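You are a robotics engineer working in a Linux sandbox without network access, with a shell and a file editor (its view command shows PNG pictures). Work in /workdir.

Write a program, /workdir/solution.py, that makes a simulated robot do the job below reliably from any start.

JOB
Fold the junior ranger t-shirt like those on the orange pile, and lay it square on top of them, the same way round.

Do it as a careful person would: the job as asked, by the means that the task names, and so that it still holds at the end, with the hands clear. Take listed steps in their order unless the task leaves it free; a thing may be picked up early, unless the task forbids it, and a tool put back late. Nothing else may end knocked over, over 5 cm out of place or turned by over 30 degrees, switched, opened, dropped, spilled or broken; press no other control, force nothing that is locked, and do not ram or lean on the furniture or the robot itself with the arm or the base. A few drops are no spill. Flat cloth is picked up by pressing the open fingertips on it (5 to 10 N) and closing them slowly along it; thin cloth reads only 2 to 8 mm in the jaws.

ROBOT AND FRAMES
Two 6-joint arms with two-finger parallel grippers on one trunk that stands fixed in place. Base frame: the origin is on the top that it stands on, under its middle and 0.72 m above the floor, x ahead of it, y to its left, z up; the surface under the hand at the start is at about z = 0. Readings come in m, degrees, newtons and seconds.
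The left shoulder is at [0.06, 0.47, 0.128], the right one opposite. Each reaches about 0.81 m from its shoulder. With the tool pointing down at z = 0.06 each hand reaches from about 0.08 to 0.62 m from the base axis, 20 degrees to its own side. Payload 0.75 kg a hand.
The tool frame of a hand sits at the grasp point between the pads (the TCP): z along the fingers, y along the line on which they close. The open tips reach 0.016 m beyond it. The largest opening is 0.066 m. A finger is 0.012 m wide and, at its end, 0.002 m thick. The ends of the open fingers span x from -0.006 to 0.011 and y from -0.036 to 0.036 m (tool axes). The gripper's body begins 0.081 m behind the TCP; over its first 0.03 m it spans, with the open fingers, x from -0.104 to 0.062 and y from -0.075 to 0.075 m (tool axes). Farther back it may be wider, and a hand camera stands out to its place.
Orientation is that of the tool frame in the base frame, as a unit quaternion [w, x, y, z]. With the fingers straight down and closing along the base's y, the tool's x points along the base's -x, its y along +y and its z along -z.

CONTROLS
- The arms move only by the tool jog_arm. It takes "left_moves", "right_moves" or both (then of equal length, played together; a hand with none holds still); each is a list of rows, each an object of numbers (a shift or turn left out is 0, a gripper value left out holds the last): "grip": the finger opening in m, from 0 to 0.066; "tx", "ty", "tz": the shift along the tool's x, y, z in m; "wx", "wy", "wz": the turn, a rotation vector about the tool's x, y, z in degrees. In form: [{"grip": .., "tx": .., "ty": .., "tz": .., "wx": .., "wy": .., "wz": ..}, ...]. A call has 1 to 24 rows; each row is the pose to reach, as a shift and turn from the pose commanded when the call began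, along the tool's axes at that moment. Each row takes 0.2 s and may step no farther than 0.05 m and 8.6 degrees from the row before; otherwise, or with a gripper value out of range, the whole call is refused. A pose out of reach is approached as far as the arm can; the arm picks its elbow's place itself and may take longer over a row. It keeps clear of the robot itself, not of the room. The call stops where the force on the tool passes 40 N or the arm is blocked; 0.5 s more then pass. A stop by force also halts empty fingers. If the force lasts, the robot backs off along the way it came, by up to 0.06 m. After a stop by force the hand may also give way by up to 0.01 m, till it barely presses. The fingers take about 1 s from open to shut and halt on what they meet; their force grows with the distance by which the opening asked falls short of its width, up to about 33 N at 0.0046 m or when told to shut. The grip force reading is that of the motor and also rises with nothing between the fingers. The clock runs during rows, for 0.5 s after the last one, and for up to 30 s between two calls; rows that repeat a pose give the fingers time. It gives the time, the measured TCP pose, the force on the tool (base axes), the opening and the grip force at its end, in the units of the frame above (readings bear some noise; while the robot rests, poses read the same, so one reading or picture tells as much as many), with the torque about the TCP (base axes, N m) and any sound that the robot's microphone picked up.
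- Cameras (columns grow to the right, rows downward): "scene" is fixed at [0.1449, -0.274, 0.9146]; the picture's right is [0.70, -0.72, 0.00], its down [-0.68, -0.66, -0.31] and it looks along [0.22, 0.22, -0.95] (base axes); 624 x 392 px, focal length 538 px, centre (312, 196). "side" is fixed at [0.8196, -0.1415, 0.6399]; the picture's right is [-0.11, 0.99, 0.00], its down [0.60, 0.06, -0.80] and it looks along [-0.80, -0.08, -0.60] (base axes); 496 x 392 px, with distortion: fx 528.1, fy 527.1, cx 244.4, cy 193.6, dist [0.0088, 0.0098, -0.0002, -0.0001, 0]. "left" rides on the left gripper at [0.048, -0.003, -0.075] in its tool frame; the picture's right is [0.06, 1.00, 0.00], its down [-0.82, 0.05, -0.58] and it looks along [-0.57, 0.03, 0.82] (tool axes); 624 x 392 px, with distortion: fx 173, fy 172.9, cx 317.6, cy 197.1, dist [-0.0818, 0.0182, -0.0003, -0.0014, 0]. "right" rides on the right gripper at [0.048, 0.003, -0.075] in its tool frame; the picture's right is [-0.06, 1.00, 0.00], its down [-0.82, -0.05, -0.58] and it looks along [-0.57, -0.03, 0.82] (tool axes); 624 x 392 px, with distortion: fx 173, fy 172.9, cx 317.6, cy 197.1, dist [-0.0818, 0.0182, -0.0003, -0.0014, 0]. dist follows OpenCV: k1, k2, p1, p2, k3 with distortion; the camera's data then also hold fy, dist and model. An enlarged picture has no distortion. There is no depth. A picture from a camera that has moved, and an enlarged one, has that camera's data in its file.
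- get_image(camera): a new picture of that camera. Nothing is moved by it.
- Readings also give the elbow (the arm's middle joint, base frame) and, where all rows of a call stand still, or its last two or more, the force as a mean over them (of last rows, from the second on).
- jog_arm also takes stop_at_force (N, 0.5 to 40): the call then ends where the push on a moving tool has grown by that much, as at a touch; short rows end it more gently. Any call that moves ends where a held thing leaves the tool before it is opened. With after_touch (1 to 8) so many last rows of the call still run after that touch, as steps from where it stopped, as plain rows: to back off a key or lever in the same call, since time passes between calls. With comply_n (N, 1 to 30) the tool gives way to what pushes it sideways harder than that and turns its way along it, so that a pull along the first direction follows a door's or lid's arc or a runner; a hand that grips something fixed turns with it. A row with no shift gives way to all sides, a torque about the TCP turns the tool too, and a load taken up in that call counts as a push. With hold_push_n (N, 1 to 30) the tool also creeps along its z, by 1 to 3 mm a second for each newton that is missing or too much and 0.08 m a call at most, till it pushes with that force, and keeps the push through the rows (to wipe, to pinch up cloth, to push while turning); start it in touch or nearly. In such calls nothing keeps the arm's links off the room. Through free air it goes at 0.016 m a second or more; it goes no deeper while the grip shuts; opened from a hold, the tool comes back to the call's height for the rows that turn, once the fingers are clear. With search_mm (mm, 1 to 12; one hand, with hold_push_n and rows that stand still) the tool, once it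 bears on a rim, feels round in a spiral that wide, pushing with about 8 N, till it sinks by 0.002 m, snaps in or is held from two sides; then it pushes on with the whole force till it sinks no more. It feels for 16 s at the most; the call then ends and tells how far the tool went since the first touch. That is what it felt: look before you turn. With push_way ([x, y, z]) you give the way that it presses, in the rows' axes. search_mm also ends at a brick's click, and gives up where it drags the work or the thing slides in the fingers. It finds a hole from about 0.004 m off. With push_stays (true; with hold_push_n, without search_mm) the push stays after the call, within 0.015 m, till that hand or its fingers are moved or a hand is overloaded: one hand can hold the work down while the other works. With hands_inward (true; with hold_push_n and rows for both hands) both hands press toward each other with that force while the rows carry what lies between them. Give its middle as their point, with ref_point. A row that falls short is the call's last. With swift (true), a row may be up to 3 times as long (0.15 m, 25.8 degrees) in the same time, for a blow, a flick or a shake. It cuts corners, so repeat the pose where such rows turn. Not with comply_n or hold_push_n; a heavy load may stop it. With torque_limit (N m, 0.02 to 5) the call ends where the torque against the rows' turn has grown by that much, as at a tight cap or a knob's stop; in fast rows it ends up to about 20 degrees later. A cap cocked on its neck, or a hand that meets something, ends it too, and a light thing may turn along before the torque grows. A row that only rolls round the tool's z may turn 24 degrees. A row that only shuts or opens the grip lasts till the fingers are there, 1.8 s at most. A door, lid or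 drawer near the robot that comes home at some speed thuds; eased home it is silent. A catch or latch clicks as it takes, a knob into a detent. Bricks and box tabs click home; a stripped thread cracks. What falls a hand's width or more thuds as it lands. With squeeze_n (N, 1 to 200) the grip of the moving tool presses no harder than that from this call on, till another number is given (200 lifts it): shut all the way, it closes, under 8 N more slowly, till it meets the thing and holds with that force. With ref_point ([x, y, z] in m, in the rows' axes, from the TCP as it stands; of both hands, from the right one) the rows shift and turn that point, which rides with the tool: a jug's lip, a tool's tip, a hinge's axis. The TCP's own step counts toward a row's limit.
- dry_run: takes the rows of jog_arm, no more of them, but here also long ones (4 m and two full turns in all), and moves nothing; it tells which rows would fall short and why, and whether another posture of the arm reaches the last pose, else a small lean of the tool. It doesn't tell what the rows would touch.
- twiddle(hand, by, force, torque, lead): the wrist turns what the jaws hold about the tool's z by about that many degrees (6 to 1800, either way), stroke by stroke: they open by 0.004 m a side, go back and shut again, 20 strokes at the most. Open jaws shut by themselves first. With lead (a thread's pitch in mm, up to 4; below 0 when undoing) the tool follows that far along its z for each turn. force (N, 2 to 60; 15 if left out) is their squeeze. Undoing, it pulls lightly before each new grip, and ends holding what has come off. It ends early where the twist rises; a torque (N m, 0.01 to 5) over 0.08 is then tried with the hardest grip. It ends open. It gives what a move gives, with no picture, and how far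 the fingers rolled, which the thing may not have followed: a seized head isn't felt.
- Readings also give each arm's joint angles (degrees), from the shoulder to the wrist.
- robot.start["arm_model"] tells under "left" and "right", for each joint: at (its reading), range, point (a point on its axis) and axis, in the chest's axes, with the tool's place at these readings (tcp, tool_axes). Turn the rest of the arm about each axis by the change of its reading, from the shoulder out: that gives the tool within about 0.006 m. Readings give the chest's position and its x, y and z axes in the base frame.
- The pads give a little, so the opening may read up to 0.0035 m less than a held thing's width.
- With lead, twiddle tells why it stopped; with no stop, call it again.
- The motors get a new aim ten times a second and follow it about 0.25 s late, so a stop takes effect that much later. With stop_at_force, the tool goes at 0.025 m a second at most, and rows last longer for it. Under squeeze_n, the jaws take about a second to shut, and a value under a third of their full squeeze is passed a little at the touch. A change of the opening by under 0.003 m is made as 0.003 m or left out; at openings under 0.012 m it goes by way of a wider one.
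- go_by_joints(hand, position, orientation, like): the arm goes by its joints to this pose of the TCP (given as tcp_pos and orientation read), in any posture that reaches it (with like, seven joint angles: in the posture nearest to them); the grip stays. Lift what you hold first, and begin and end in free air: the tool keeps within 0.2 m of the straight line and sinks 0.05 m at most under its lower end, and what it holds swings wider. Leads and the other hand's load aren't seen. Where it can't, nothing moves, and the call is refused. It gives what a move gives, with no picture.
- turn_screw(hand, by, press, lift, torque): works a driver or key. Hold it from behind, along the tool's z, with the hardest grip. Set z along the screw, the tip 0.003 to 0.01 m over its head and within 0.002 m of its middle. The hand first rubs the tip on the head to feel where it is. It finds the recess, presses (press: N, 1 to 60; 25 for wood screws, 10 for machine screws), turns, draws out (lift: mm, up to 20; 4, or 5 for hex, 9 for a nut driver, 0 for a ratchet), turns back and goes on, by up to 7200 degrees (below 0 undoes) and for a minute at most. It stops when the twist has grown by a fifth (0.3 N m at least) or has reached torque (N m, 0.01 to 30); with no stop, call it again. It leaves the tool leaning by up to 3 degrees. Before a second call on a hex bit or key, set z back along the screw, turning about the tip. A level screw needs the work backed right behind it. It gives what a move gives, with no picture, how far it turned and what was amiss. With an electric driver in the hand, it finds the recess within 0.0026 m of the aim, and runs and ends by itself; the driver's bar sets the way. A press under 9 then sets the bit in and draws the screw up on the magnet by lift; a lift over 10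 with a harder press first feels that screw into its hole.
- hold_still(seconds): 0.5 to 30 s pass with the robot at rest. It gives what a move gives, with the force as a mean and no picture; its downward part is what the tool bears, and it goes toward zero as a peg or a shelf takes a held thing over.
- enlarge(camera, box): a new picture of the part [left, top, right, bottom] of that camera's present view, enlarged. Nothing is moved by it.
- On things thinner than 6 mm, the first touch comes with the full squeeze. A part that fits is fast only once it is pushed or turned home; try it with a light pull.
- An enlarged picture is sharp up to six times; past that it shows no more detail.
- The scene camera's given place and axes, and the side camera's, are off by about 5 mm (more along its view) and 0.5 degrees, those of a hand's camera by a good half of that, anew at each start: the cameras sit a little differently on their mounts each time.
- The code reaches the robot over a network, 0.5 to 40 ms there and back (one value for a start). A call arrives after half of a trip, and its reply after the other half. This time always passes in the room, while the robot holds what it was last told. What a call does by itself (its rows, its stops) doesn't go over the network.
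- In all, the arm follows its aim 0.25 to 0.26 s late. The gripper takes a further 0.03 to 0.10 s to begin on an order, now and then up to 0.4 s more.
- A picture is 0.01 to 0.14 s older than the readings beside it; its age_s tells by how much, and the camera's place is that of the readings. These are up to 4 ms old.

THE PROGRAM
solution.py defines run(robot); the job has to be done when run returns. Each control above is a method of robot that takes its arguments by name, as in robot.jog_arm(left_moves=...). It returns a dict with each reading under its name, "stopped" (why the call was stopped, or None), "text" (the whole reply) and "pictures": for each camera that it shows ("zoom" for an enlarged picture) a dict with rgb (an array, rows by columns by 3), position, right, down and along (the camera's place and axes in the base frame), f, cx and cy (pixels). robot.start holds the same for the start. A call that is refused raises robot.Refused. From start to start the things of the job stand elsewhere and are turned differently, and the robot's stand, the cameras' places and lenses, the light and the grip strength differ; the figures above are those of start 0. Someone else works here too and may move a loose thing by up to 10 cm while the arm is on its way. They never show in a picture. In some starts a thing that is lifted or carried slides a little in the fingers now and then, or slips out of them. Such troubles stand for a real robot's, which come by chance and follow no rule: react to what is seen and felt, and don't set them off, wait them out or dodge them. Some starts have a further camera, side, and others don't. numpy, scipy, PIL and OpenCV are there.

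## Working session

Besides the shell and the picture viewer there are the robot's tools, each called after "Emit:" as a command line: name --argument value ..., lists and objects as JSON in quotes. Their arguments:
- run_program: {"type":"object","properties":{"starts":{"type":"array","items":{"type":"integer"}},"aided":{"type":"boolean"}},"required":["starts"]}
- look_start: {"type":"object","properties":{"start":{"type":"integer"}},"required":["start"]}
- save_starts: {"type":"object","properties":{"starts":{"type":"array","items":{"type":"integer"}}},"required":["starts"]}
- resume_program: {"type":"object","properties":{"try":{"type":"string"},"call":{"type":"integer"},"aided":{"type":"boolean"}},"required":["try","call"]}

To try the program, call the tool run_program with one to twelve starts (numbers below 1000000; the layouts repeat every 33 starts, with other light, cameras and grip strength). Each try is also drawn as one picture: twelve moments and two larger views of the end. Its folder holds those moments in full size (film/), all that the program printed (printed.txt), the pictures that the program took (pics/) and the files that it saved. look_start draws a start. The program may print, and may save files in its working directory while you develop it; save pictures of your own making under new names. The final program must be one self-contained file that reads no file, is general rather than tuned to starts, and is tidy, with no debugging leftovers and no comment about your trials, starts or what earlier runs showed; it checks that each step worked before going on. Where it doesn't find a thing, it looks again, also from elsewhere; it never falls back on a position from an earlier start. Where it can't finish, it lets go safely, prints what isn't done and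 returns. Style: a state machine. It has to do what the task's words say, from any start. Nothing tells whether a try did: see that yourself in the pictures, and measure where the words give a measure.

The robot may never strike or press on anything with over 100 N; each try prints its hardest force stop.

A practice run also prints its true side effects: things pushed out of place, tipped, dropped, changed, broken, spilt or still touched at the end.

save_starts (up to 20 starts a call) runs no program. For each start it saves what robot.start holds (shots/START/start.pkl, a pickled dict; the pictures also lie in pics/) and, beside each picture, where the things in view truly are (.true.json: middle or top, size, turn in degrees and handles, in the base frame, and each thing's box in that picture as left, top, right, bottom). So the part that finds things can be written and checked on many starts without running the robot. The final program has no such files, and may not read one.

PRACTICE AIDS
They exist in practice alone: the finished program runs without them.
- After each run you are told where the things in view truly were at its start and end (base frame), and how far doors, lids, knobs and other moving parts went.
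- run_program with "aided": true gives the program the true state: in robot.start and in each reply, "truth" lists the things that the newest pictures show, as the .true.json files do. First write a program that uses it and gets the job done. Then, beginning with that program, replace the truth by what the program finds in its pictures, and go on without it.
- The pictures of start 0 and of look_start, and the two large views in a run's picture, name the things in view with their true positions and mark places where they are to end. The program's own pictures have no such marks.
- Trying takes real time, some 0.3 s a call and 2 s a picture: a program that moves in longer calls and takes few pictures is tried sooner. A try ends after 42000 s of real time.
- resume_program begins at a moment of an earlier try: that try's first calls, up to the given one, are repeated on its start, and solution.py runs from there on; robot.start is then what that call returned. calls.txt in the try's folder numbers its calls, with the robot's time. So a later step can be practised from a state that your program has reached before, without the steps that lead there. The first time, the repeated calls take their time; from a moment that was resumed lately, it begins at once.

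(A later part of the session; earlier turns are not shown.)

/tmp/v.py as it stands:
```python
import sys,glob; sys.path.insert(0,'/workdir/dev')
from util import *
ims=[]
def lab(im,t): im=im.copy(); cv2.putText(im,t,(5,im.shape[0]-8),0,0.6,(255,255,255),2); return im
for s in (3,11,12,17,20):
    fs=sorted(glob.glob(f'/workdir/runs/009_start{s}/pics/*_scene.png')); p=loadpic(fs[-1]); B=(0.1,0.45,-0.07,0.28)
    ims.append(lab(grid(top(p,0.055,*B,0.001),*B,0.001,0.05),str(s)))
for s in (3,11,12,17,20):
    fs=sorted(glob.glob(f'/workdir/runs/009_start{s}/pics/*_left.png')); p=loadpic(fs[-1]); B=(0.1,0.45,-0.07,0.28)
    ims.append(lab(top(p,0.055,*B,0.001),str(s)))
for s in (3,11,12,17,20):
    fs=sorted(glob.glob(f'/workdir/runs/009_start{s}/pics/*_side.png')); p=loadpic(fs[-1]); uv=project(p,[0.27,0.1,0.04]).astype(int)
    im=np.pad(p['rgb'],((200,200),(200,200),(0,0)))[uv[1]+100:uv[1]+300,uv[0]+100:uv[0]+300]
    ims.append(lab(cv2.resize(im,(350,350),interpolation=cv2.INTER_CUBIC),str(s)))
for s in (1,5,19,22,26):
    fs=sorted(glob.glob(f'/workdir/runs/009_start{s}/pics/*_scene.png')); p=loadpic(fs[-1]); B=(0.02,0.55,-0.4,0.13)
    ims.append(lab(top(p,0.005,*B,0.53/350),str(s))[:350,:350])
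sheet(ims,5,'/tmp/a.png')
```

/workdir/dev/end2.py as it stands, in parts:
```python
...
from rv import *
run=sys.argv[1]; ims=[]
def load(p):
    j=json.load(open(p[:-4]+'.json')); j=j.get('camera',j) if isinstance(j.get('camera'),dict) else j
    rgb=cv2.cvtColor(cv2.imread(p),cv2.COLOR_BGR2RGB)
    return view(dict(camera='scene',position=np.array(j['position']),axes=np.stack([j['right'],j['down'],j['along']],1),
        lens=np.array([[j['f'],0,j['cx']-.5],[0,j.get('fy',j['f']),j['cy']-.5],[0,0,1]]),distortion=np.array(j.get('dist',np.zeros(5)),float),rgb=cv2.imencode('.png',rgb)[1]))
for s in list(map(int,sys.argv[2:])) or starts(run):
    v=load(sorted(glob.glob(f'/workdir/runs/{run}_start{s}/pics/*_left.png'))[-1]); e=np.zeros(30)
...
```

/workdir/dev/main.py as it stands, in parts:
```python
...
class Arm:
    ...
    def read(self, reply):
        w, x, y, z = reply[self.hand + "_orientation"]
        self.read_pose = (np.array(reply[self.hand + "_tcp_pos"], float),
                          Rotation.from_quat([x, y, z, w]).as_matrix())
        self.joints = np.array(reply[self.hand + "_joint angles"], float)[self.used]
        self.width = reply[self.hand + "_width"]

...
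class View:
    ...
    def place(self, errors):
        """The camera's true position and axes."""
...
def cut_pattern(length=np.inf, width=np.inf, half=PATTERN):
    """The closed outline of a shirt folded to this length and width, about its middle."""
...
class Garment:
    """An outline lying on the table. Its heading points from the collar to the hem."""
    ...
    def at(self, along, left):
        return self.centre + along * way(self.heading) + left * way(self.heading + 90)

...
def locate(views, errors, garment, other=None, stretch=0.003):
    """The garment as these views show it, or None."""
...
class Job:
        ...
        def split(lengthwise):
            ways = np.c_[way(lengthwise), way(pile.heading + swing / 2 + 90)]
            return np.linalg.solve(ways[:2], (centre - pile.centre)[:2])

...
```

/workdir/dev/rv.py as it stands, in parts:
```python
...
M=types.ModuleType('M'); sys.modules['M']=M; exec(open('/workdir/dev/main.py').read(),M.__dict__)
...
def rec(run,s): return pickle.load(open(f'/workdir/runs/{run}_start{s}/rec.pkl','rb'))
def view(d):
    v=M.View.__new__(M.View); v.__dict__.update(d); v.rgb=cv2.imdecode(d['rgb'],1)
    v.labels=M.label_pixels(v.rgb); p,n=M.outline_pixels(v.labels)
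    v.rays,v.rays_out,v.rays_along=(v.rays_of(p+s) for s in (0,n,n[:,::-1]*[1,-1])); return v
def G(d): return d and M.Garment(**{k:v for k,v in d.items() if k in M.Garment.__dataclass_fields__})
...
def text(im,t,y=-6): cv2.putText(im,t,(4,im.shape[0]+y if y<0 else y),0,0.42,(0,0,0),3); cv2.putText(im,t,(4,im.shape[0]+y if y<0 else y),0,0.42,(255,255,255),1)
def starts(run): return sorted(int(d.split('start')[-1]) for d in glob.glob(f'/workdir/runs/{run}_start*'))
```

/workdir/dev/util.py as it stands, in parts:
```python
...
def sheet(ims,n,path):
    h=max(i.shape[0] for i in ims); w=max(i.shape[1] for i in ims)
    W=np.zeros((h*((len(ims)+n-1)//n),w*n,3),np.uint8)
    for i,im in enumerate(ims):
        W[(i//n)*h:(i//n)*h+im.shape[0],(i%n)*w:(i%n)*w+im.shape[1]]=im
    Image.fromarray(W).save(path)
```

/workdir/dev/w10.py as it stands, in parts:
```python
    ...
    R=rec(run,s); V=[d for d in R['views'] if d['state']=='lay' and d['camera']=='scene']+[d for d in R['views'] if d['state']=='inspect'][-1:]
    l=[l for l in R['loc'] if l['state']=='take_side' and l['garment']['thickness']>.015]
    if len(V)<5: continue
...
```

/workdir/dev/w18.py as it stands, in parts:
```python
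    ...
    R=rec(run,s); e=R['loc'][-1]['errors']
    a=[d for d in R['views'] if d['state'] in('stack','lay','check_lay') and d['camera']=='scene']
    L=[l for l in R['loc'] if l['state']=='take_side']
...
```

View /tmp/a.png

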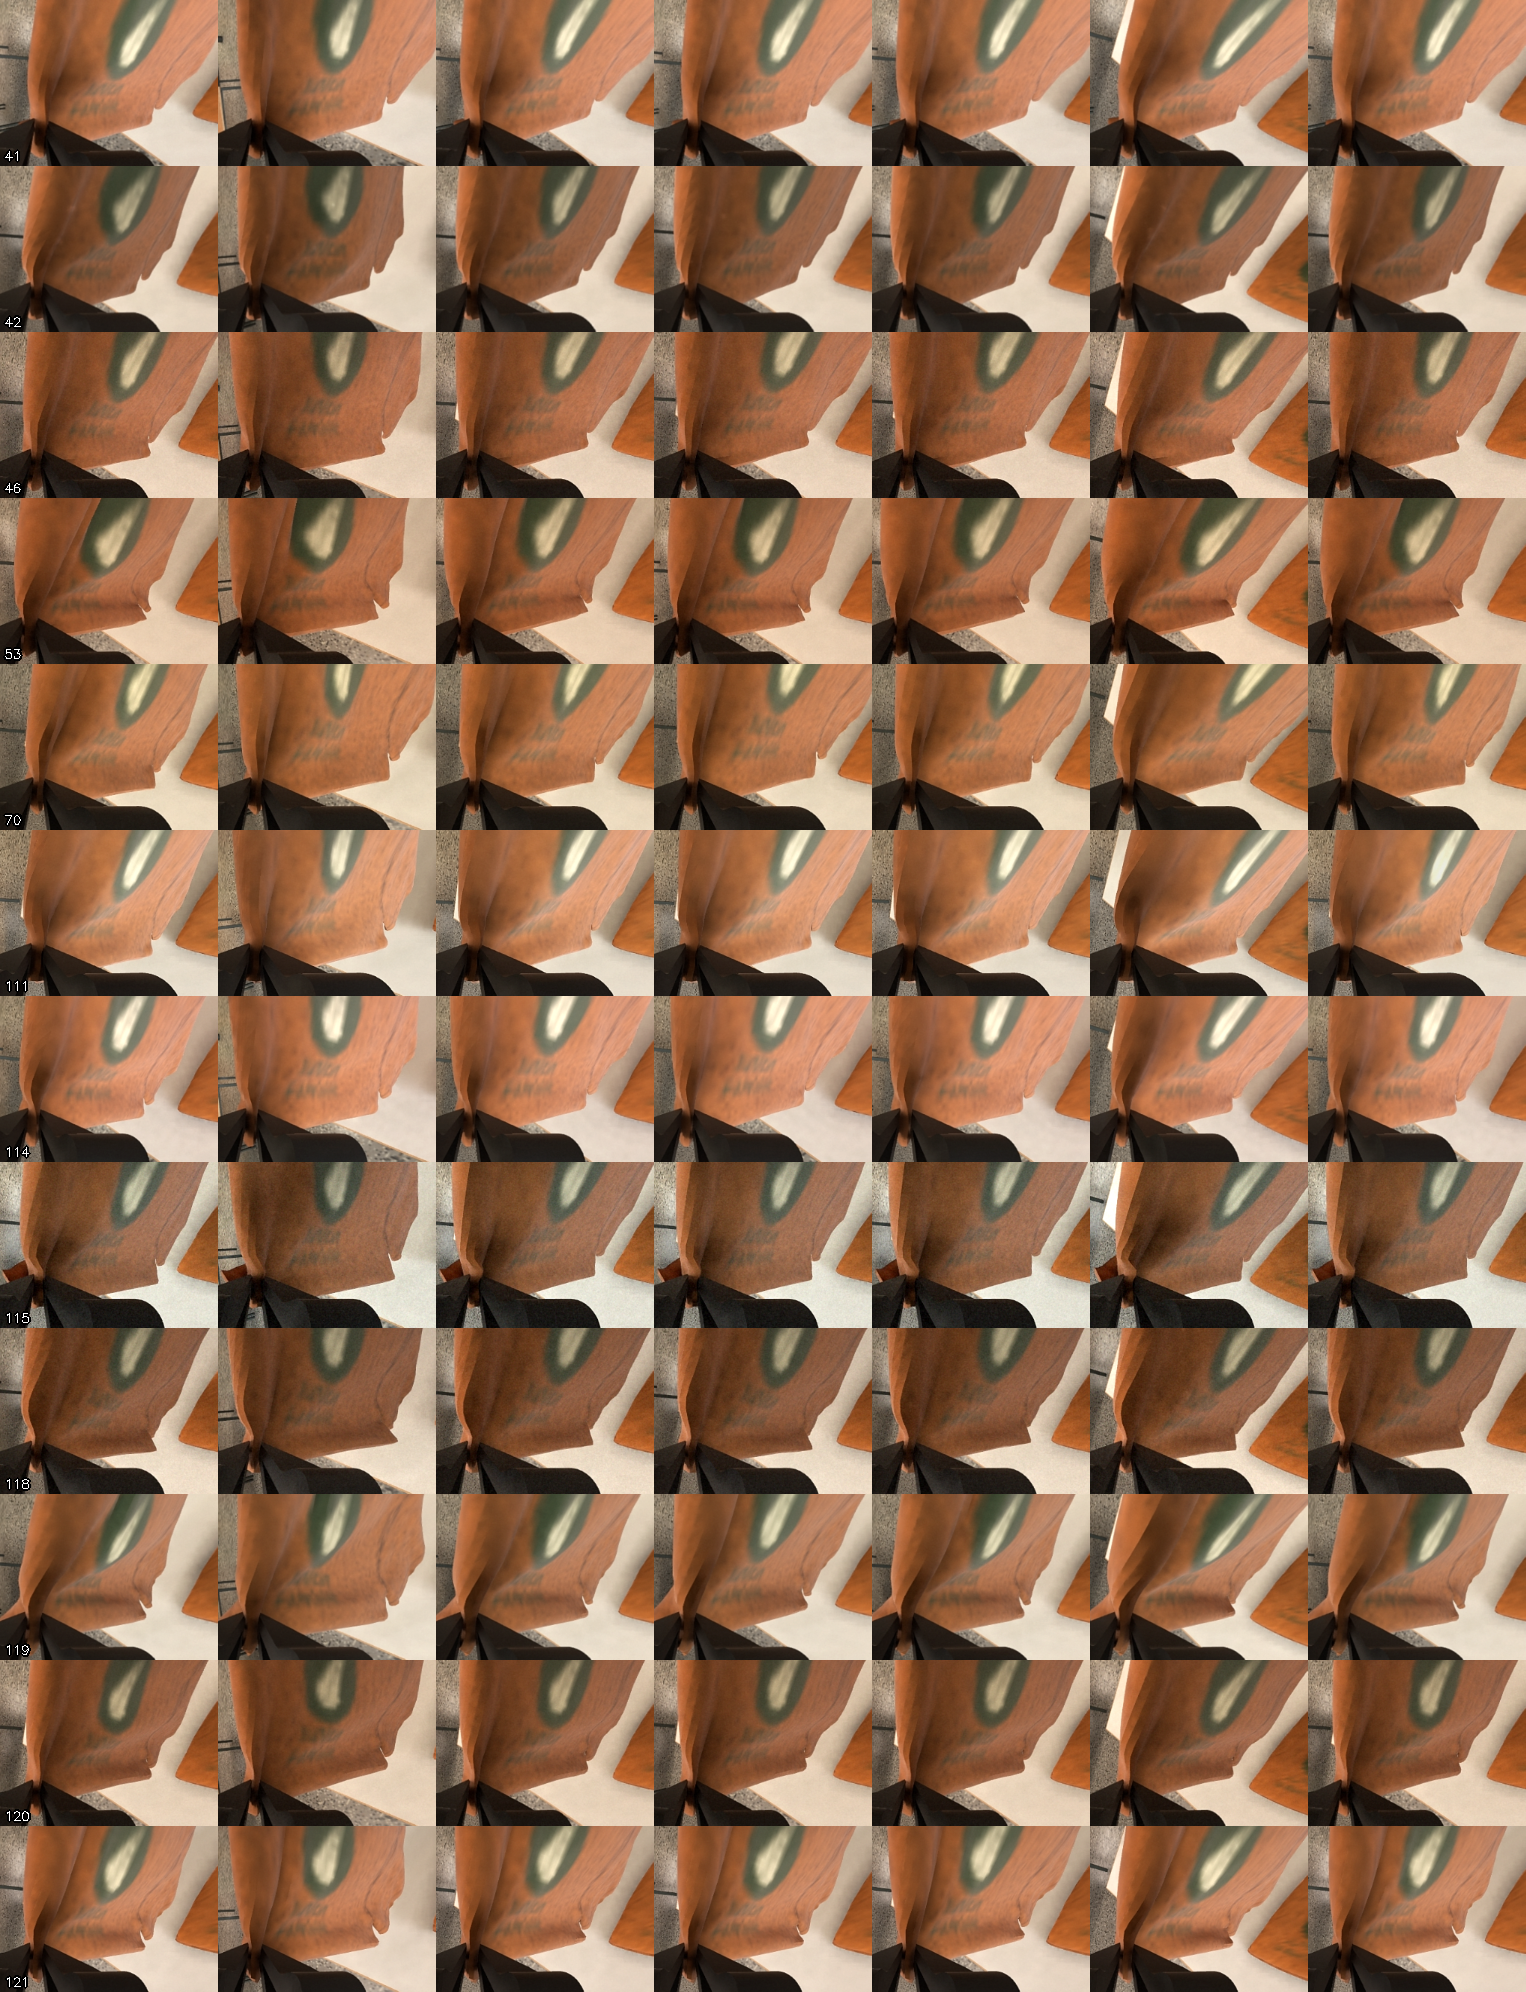

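View /tmp/022.png

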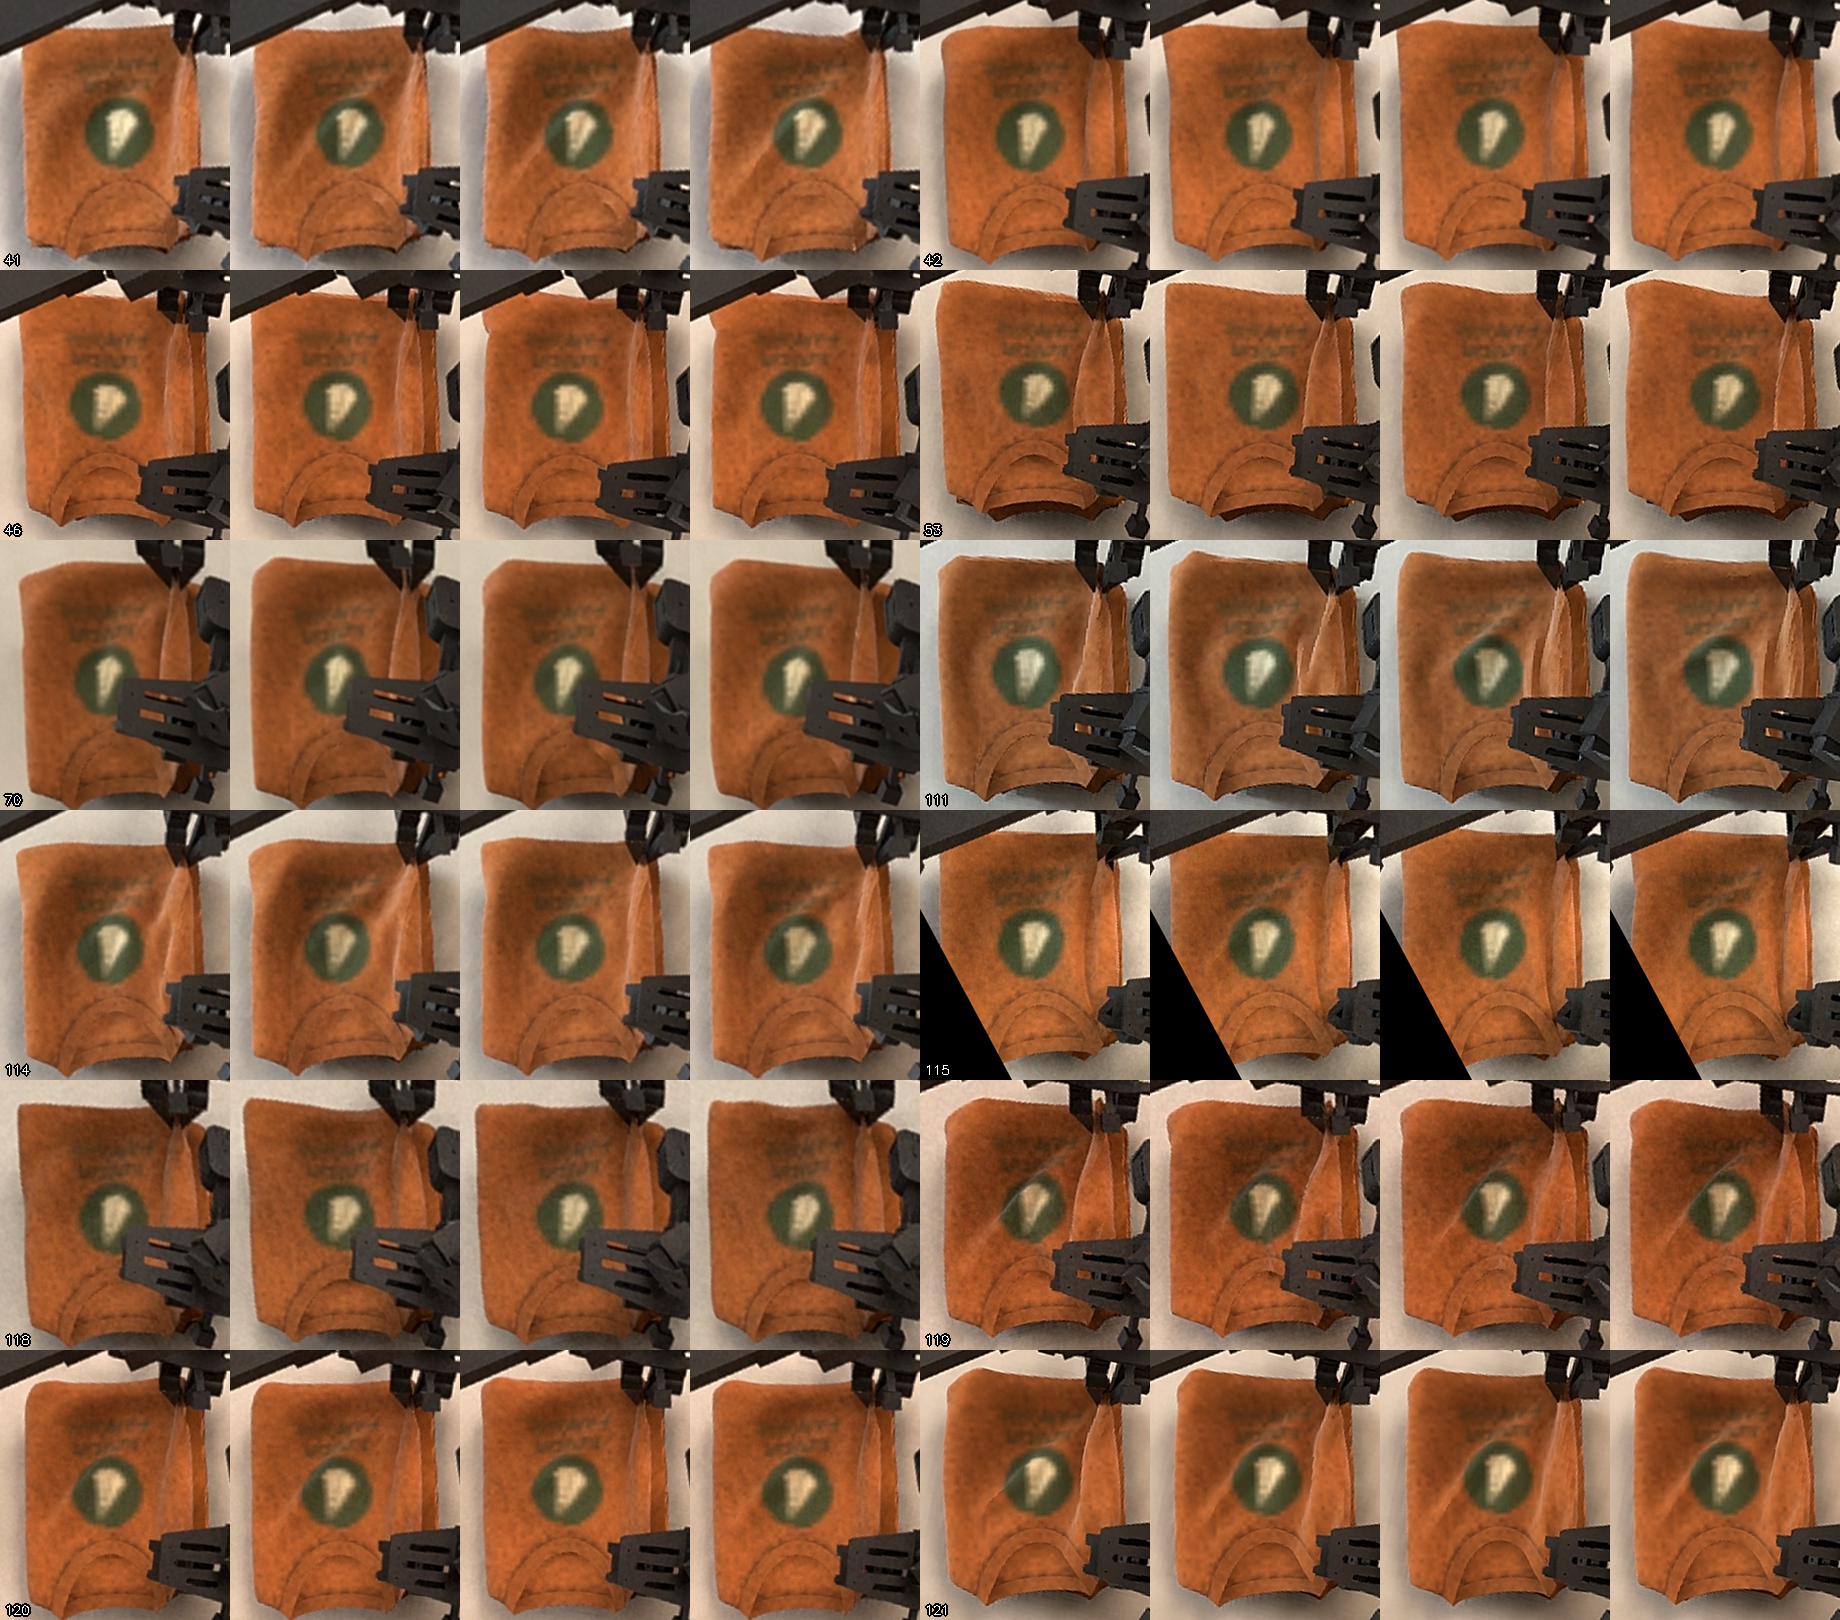

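```bash
cd /workdir/dev && cat > w20.py <<'E'
import json
from rv import *
exec(open('end2.py').read().split("run=sys.argv[1]; ims=[]")[1].split("for s in list")[0])
def sample(v,e,P,img):
    pos,A=v.place(e); L=(P-pos).reshape(-1,3)@A
    px=cv2.projectPoints(L,np.zeros(3),np.zeros(3),v.lens,v.distortion)[0][:,0]
    return cv2.remap(img,px.reshape(*P.shape[:2],2).astype(np.float32),None,cv2.INTER_LINEAR)
def pleat(v,e,g):
    a,b=np.meshgrid(np.arange(g.length/2+.01,0.0,-.002),np.arange(g.width/2+.01,-.05,-.002),indexing='ij')
    P=g.at(a[...,None],b[...,None])+(g.thickness+.021)*M.UP
    im=cv2.GaussianBlur(sample(v,e,P,v.rgb.astype(np.float32)),(0,0),0.8); r,gr,bl=im.transpose(2,0,1)
    hue=gr/(r+1); lab=sample(v,e,P,v.labels)>0.99
    if lab.sum()<200: return 0,im,im
    h0=np.median(hue[lab]); plain=lab&(hue<h0+0.12)
    plain=cv2.erode(plain.astype(np.uint8),np.ones((5,5),np.uint8))>0
    sh=gr-0.12*r; close=cv2.morphologyEx(np.where(lab,sh,0).astype(np.float32),cv2.MORPH_CLOSE,np.ones((9,1),np.uint8))
    d=np.where(plain,1-sh/np.maximum(close,1),0)
    return np.sort(d.ravel())[-25],im,d
out=[]
for run in '017 018 019 020 022'.split():
    for s in starts(run):
        R=rec(run,s); e=R['loc'][-1]['errors']; L=[l for l in R['loc'] if l['state']=='take_side']
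        if not L: continue
        g=G(L[0]['found'])
        for k,d in enumerate(d for d in R['views'] if (d['state'] in('stack','lay','check_lay') and d['camera']=='scene')): out.append((*pleat(view(d),e,g),f'{run}/{s}/{k}'))
        for d in [d for d in R['views'] if d['state']=='inspect'][1:2]: out.append((*pleat(view(d),e,g),f'{run}/{s}/I'))
for s in starts('021'):
    g=M.Garment(M.cut_pattern(.215,.173),.042,M.WORK_SPOT-[.008,0,0],12.)
    out.append((*pleat(load(sorted(glob.glob(f'/workdir/runs/021_start{s}/pics/*_scene.png'))[-1]),np.zeros(30),g),f'021/{s}'))
v=load('/workdir/runs/021_start119/pics/158_left.png'); g=M.locate([v],np.zeros(30),M.Garment(M.cut_pattern(.215,.173),.063),None,0.003); out.append((*pleat(v,np.zeros(30),M.replace(g,thickness=.042)),'021/119/I'))
out.sort(key=lambda o:-o[0]); print(len(out),np.percentile([o[0] for o in out],[10,50,75,90]))
ims=[]
for sc,im,d,n in out[:24]:
    f=lambda i:cv2.resize(i,(220,180),interpolation=cv2.INTER_CUBIC)
    o=np.hstack([f(np.clip(im*(210/np.percentile(im,95)),0,255).astype(np.uint8)),f(np.dstack([np.clip(d*600,0,255).astype(np.uint8)]*3))]); text(o,f'{n} {sc:.2f}'); ims.append(o)
sheet(ims,4,'/tmp/a.png')
E
python3 w20.py
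```

```text
270 [0.095 0.123 0.147 0.177]
```

View /tmp/a.png

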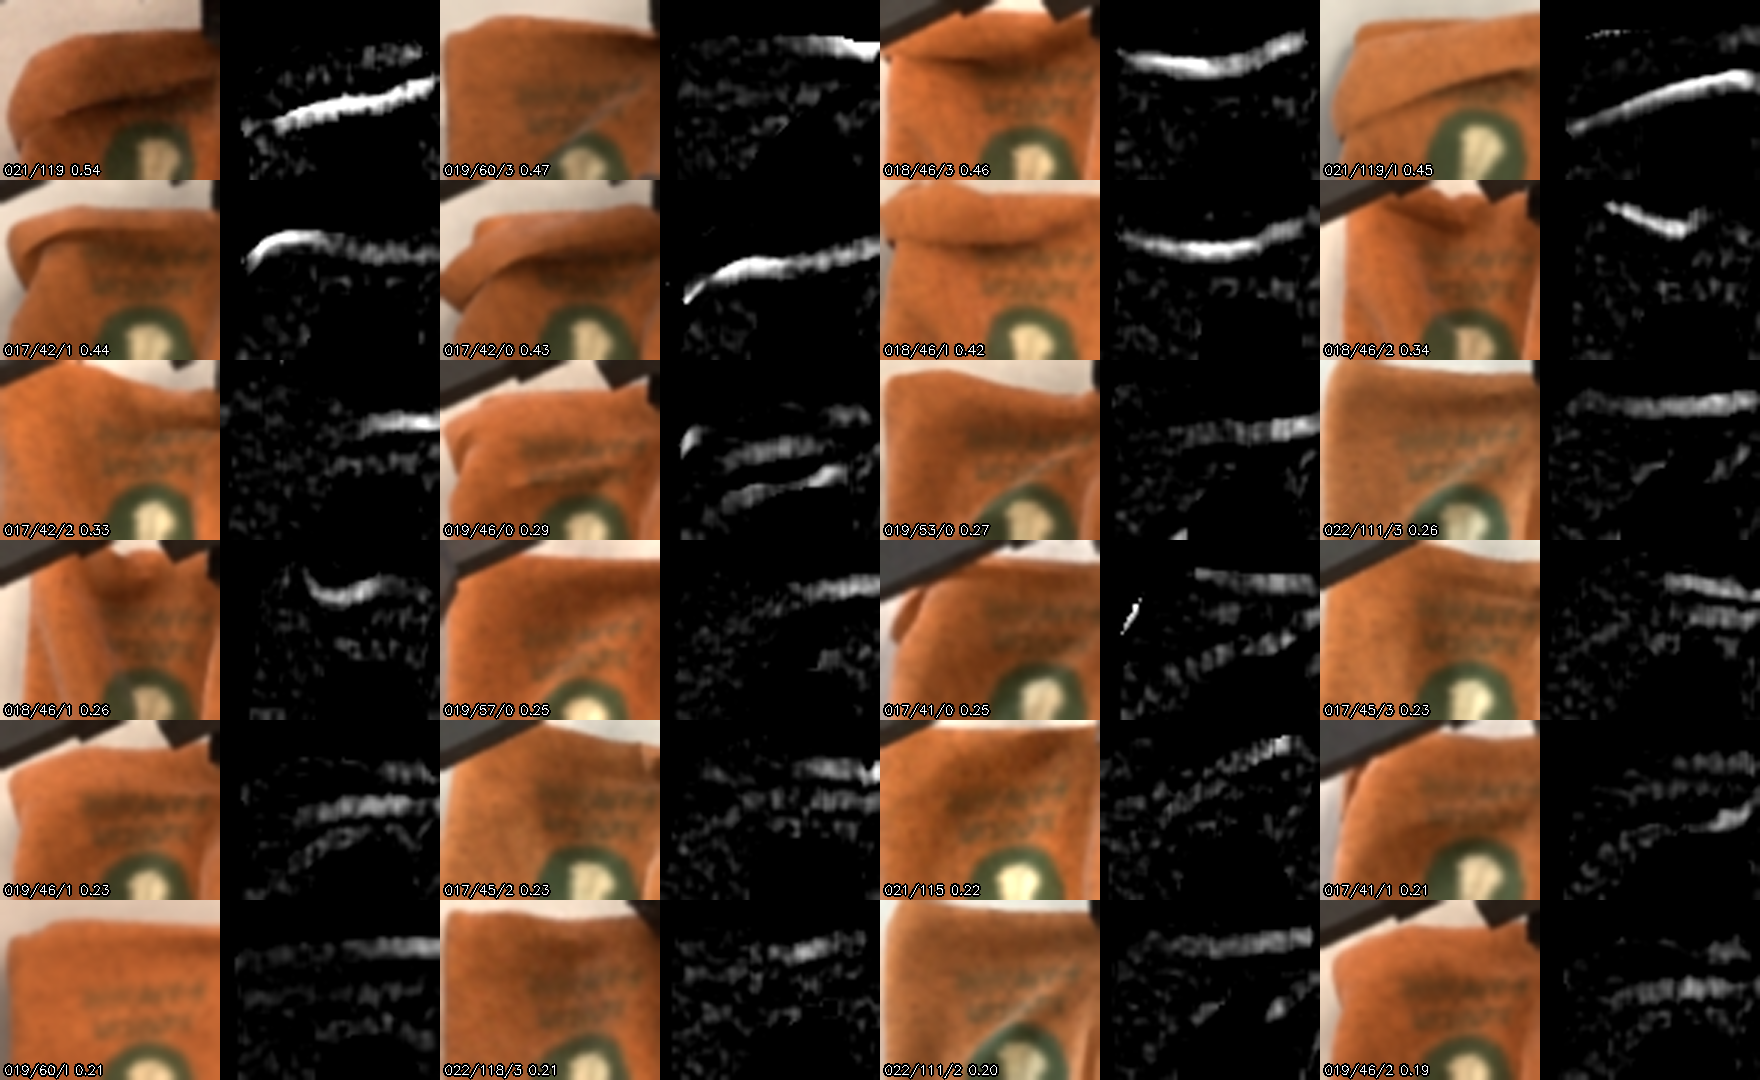

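```bash
cd /workdir/dev && cat mk.sh && ./mk.sh dev/main.py && diff /workdir/solution.py main_021.py && echo SAME; wc -l main.py; cat v.py; cat w20.py
```

```text
#!/bin/bash
cd /workdir; cat "$@" > solution.py; python3 -m py_compile solution.py && date
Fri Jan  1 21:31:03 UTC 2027
SAME
1009 main.py
SNAP=();STOP=('return_pile',);VAR={}
K=dict(tw=0,ten=0)
def side_grips(self, point, yaw, lean=0, taut=0.008, lead=(0, 0)):
    span = np.linalg.norm(self.holds[0] - self.holds[1]); w=np.clip((point[2]-0.08)/0.06,0,1); taut+=w*K['ten']
    points = {"left": point + taut / 2 * way(yaw) + lead[0] * way(yaw + 90) + lead[1] * UP, "right": point - (span + taut / 2) * way(yaw)}
    return [arm.reach(points[hand], yaw+(w*K['tw'] if hand=='left' else 0), SIDE_PITCH[hand], lean, beyond=BITE) for hand, arm in self.hands.arms.items()]
Job.side_grips=side_grips
_lay=Job.lay
def lay(s):
    for tw,ten in ((0,0),(-20,0),(0,0),(0,.012),(0,0),(15,0),(0,0)):
        K.update(tw=tw,ten=ten); s.follow(0.03,[(-0.14,HANG,0,0)]*3); s.look('left')
        try: s.look('side')
        except Exception: pass
    for n,(tw,ten) in enumerate(((0,0),(-18,0),(0,.010),(-12,.005))):
        K.update(tw=tw,ten=ten)
        if n: s.follow(0.035,U_UP)
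        _lay(s); s.look('scene','left')
    return s.release
Job.lay=lay
import json
from rv import *
exec(open('end2.py').read().split("run=sys.argv[1]; ims=[]")[1].split("for s in list")[0])
def sample(v,e,P,img):
    pos,A=v.place(e); L=(P-pos).reshape(-1,3)@A
    px=cv2.projectPoints(L,np.zeros(3),np.zeros(3),v.lens,v.distortion)[0][:,0]
    return cv2.remap(img,px.reshape(*P.shape[:2],2).astype(np.float32),None,cv2.INTER_LINEAR)
def pleat(v,e,g):
    a,b=np.meshgrid(np.arange(g.length/2+.01,0.0,-.002),np.arange(g.width/2+.01,-.05,-.002),indexing='ij')
    P=g.at(a[...,None],b[...,None])+(g.thickness+.021)*M.UP
    im=cv2.GaussianBlur(sample(v,e,P,v.rgb.astype(np.float32)),(0,0),0.8); r,gr,bl=im.transpose(2,0,1)
    hue=gr/(r+1); lab=sample(v,e,P,v.labels)>0.99
    if lab.sum()<200: return 0,im,im
    h0=np.median(hue[lab]); plain=lab&(hue<h0+0.12)
    plain=cv2.erode(plain.astype(np.uint8),np.ones((5,5),np.uint8))>0
    sh=gr-0.12*r; close=cv2.morphologyEx(np.where(lab,sh,0).astype(np.float32),cv2.MORPH_CLOSE,np.ones((9,1),np.uint8))
    d=np.where(plain,1-sh/np.maximum(close,1),0)
    return np.sort(d.ravel())[-25],im,d
out=[]
for run in '017 018 019 020 022'.split():
    for s in starts(run):
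        R=rec(run,s); e=R['loc'][-1]['errors']; L=[l for l in R['loc'] if l['state']=='take_side']
        if not L: continue
        g=G(L[0]['found'])
        for k,d in enumerate(d for d in R['views'] if (d['state'] in('stack','lay','check_lay') and d['camera']=='scene')): out.append((*pleat(view(d),e,g),f'{run}/{s}/{k}'))
        for d in [d for d in R['views'] if d['state']=='inspect'][1:2]: out.append((*pleat(view(d),e,g),f'{run}/{s}/I'))
for s in starts('021'):
    g=M.Garment(M.cut_pattern(.215,.173),.042,M.WORK_SPOT-[.008,0,0],12.)
    out.append((*pleat(load(sorted(glob.glob(f'/workdir/runs/021_start{s}/pics/*_scene.png'))[-1]),np.zeros(30),g),f'021/{s}'))
v=load('/workdir/runs/021_start119/pics/158_left.png'); g=M.locate([v],np.zeros(30),M.Garment(M.cut_pattern(.215,.173),.063),None,0.003); out.append((*pleat(v,np.zeros(30),M.replace(g,thickness=.042)),'021/119/I'))
out.sort(key=lambda o:-o[0]); print(len(out),np.percentile([o[0] for o in out],[10,50,75,90]))
ims=[]
for sc,im,d,n in out[:24]:
    f=lambda i:cv2.resize(i,(220,180),interpolation=cv2.INTER_CUBIC)
    o=np.hstack([f(np.clip(im*(210/np.percentile(im,95)),0,255).astype(np.uint8)),f(np.dstack([np.clip(d*600,0,255).astype(np.uint8)]*3))]); text(o,f'{n} {sc:.2f}'); ims.append(o)
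sheet(ims,4,'/tmp/a.png')
```

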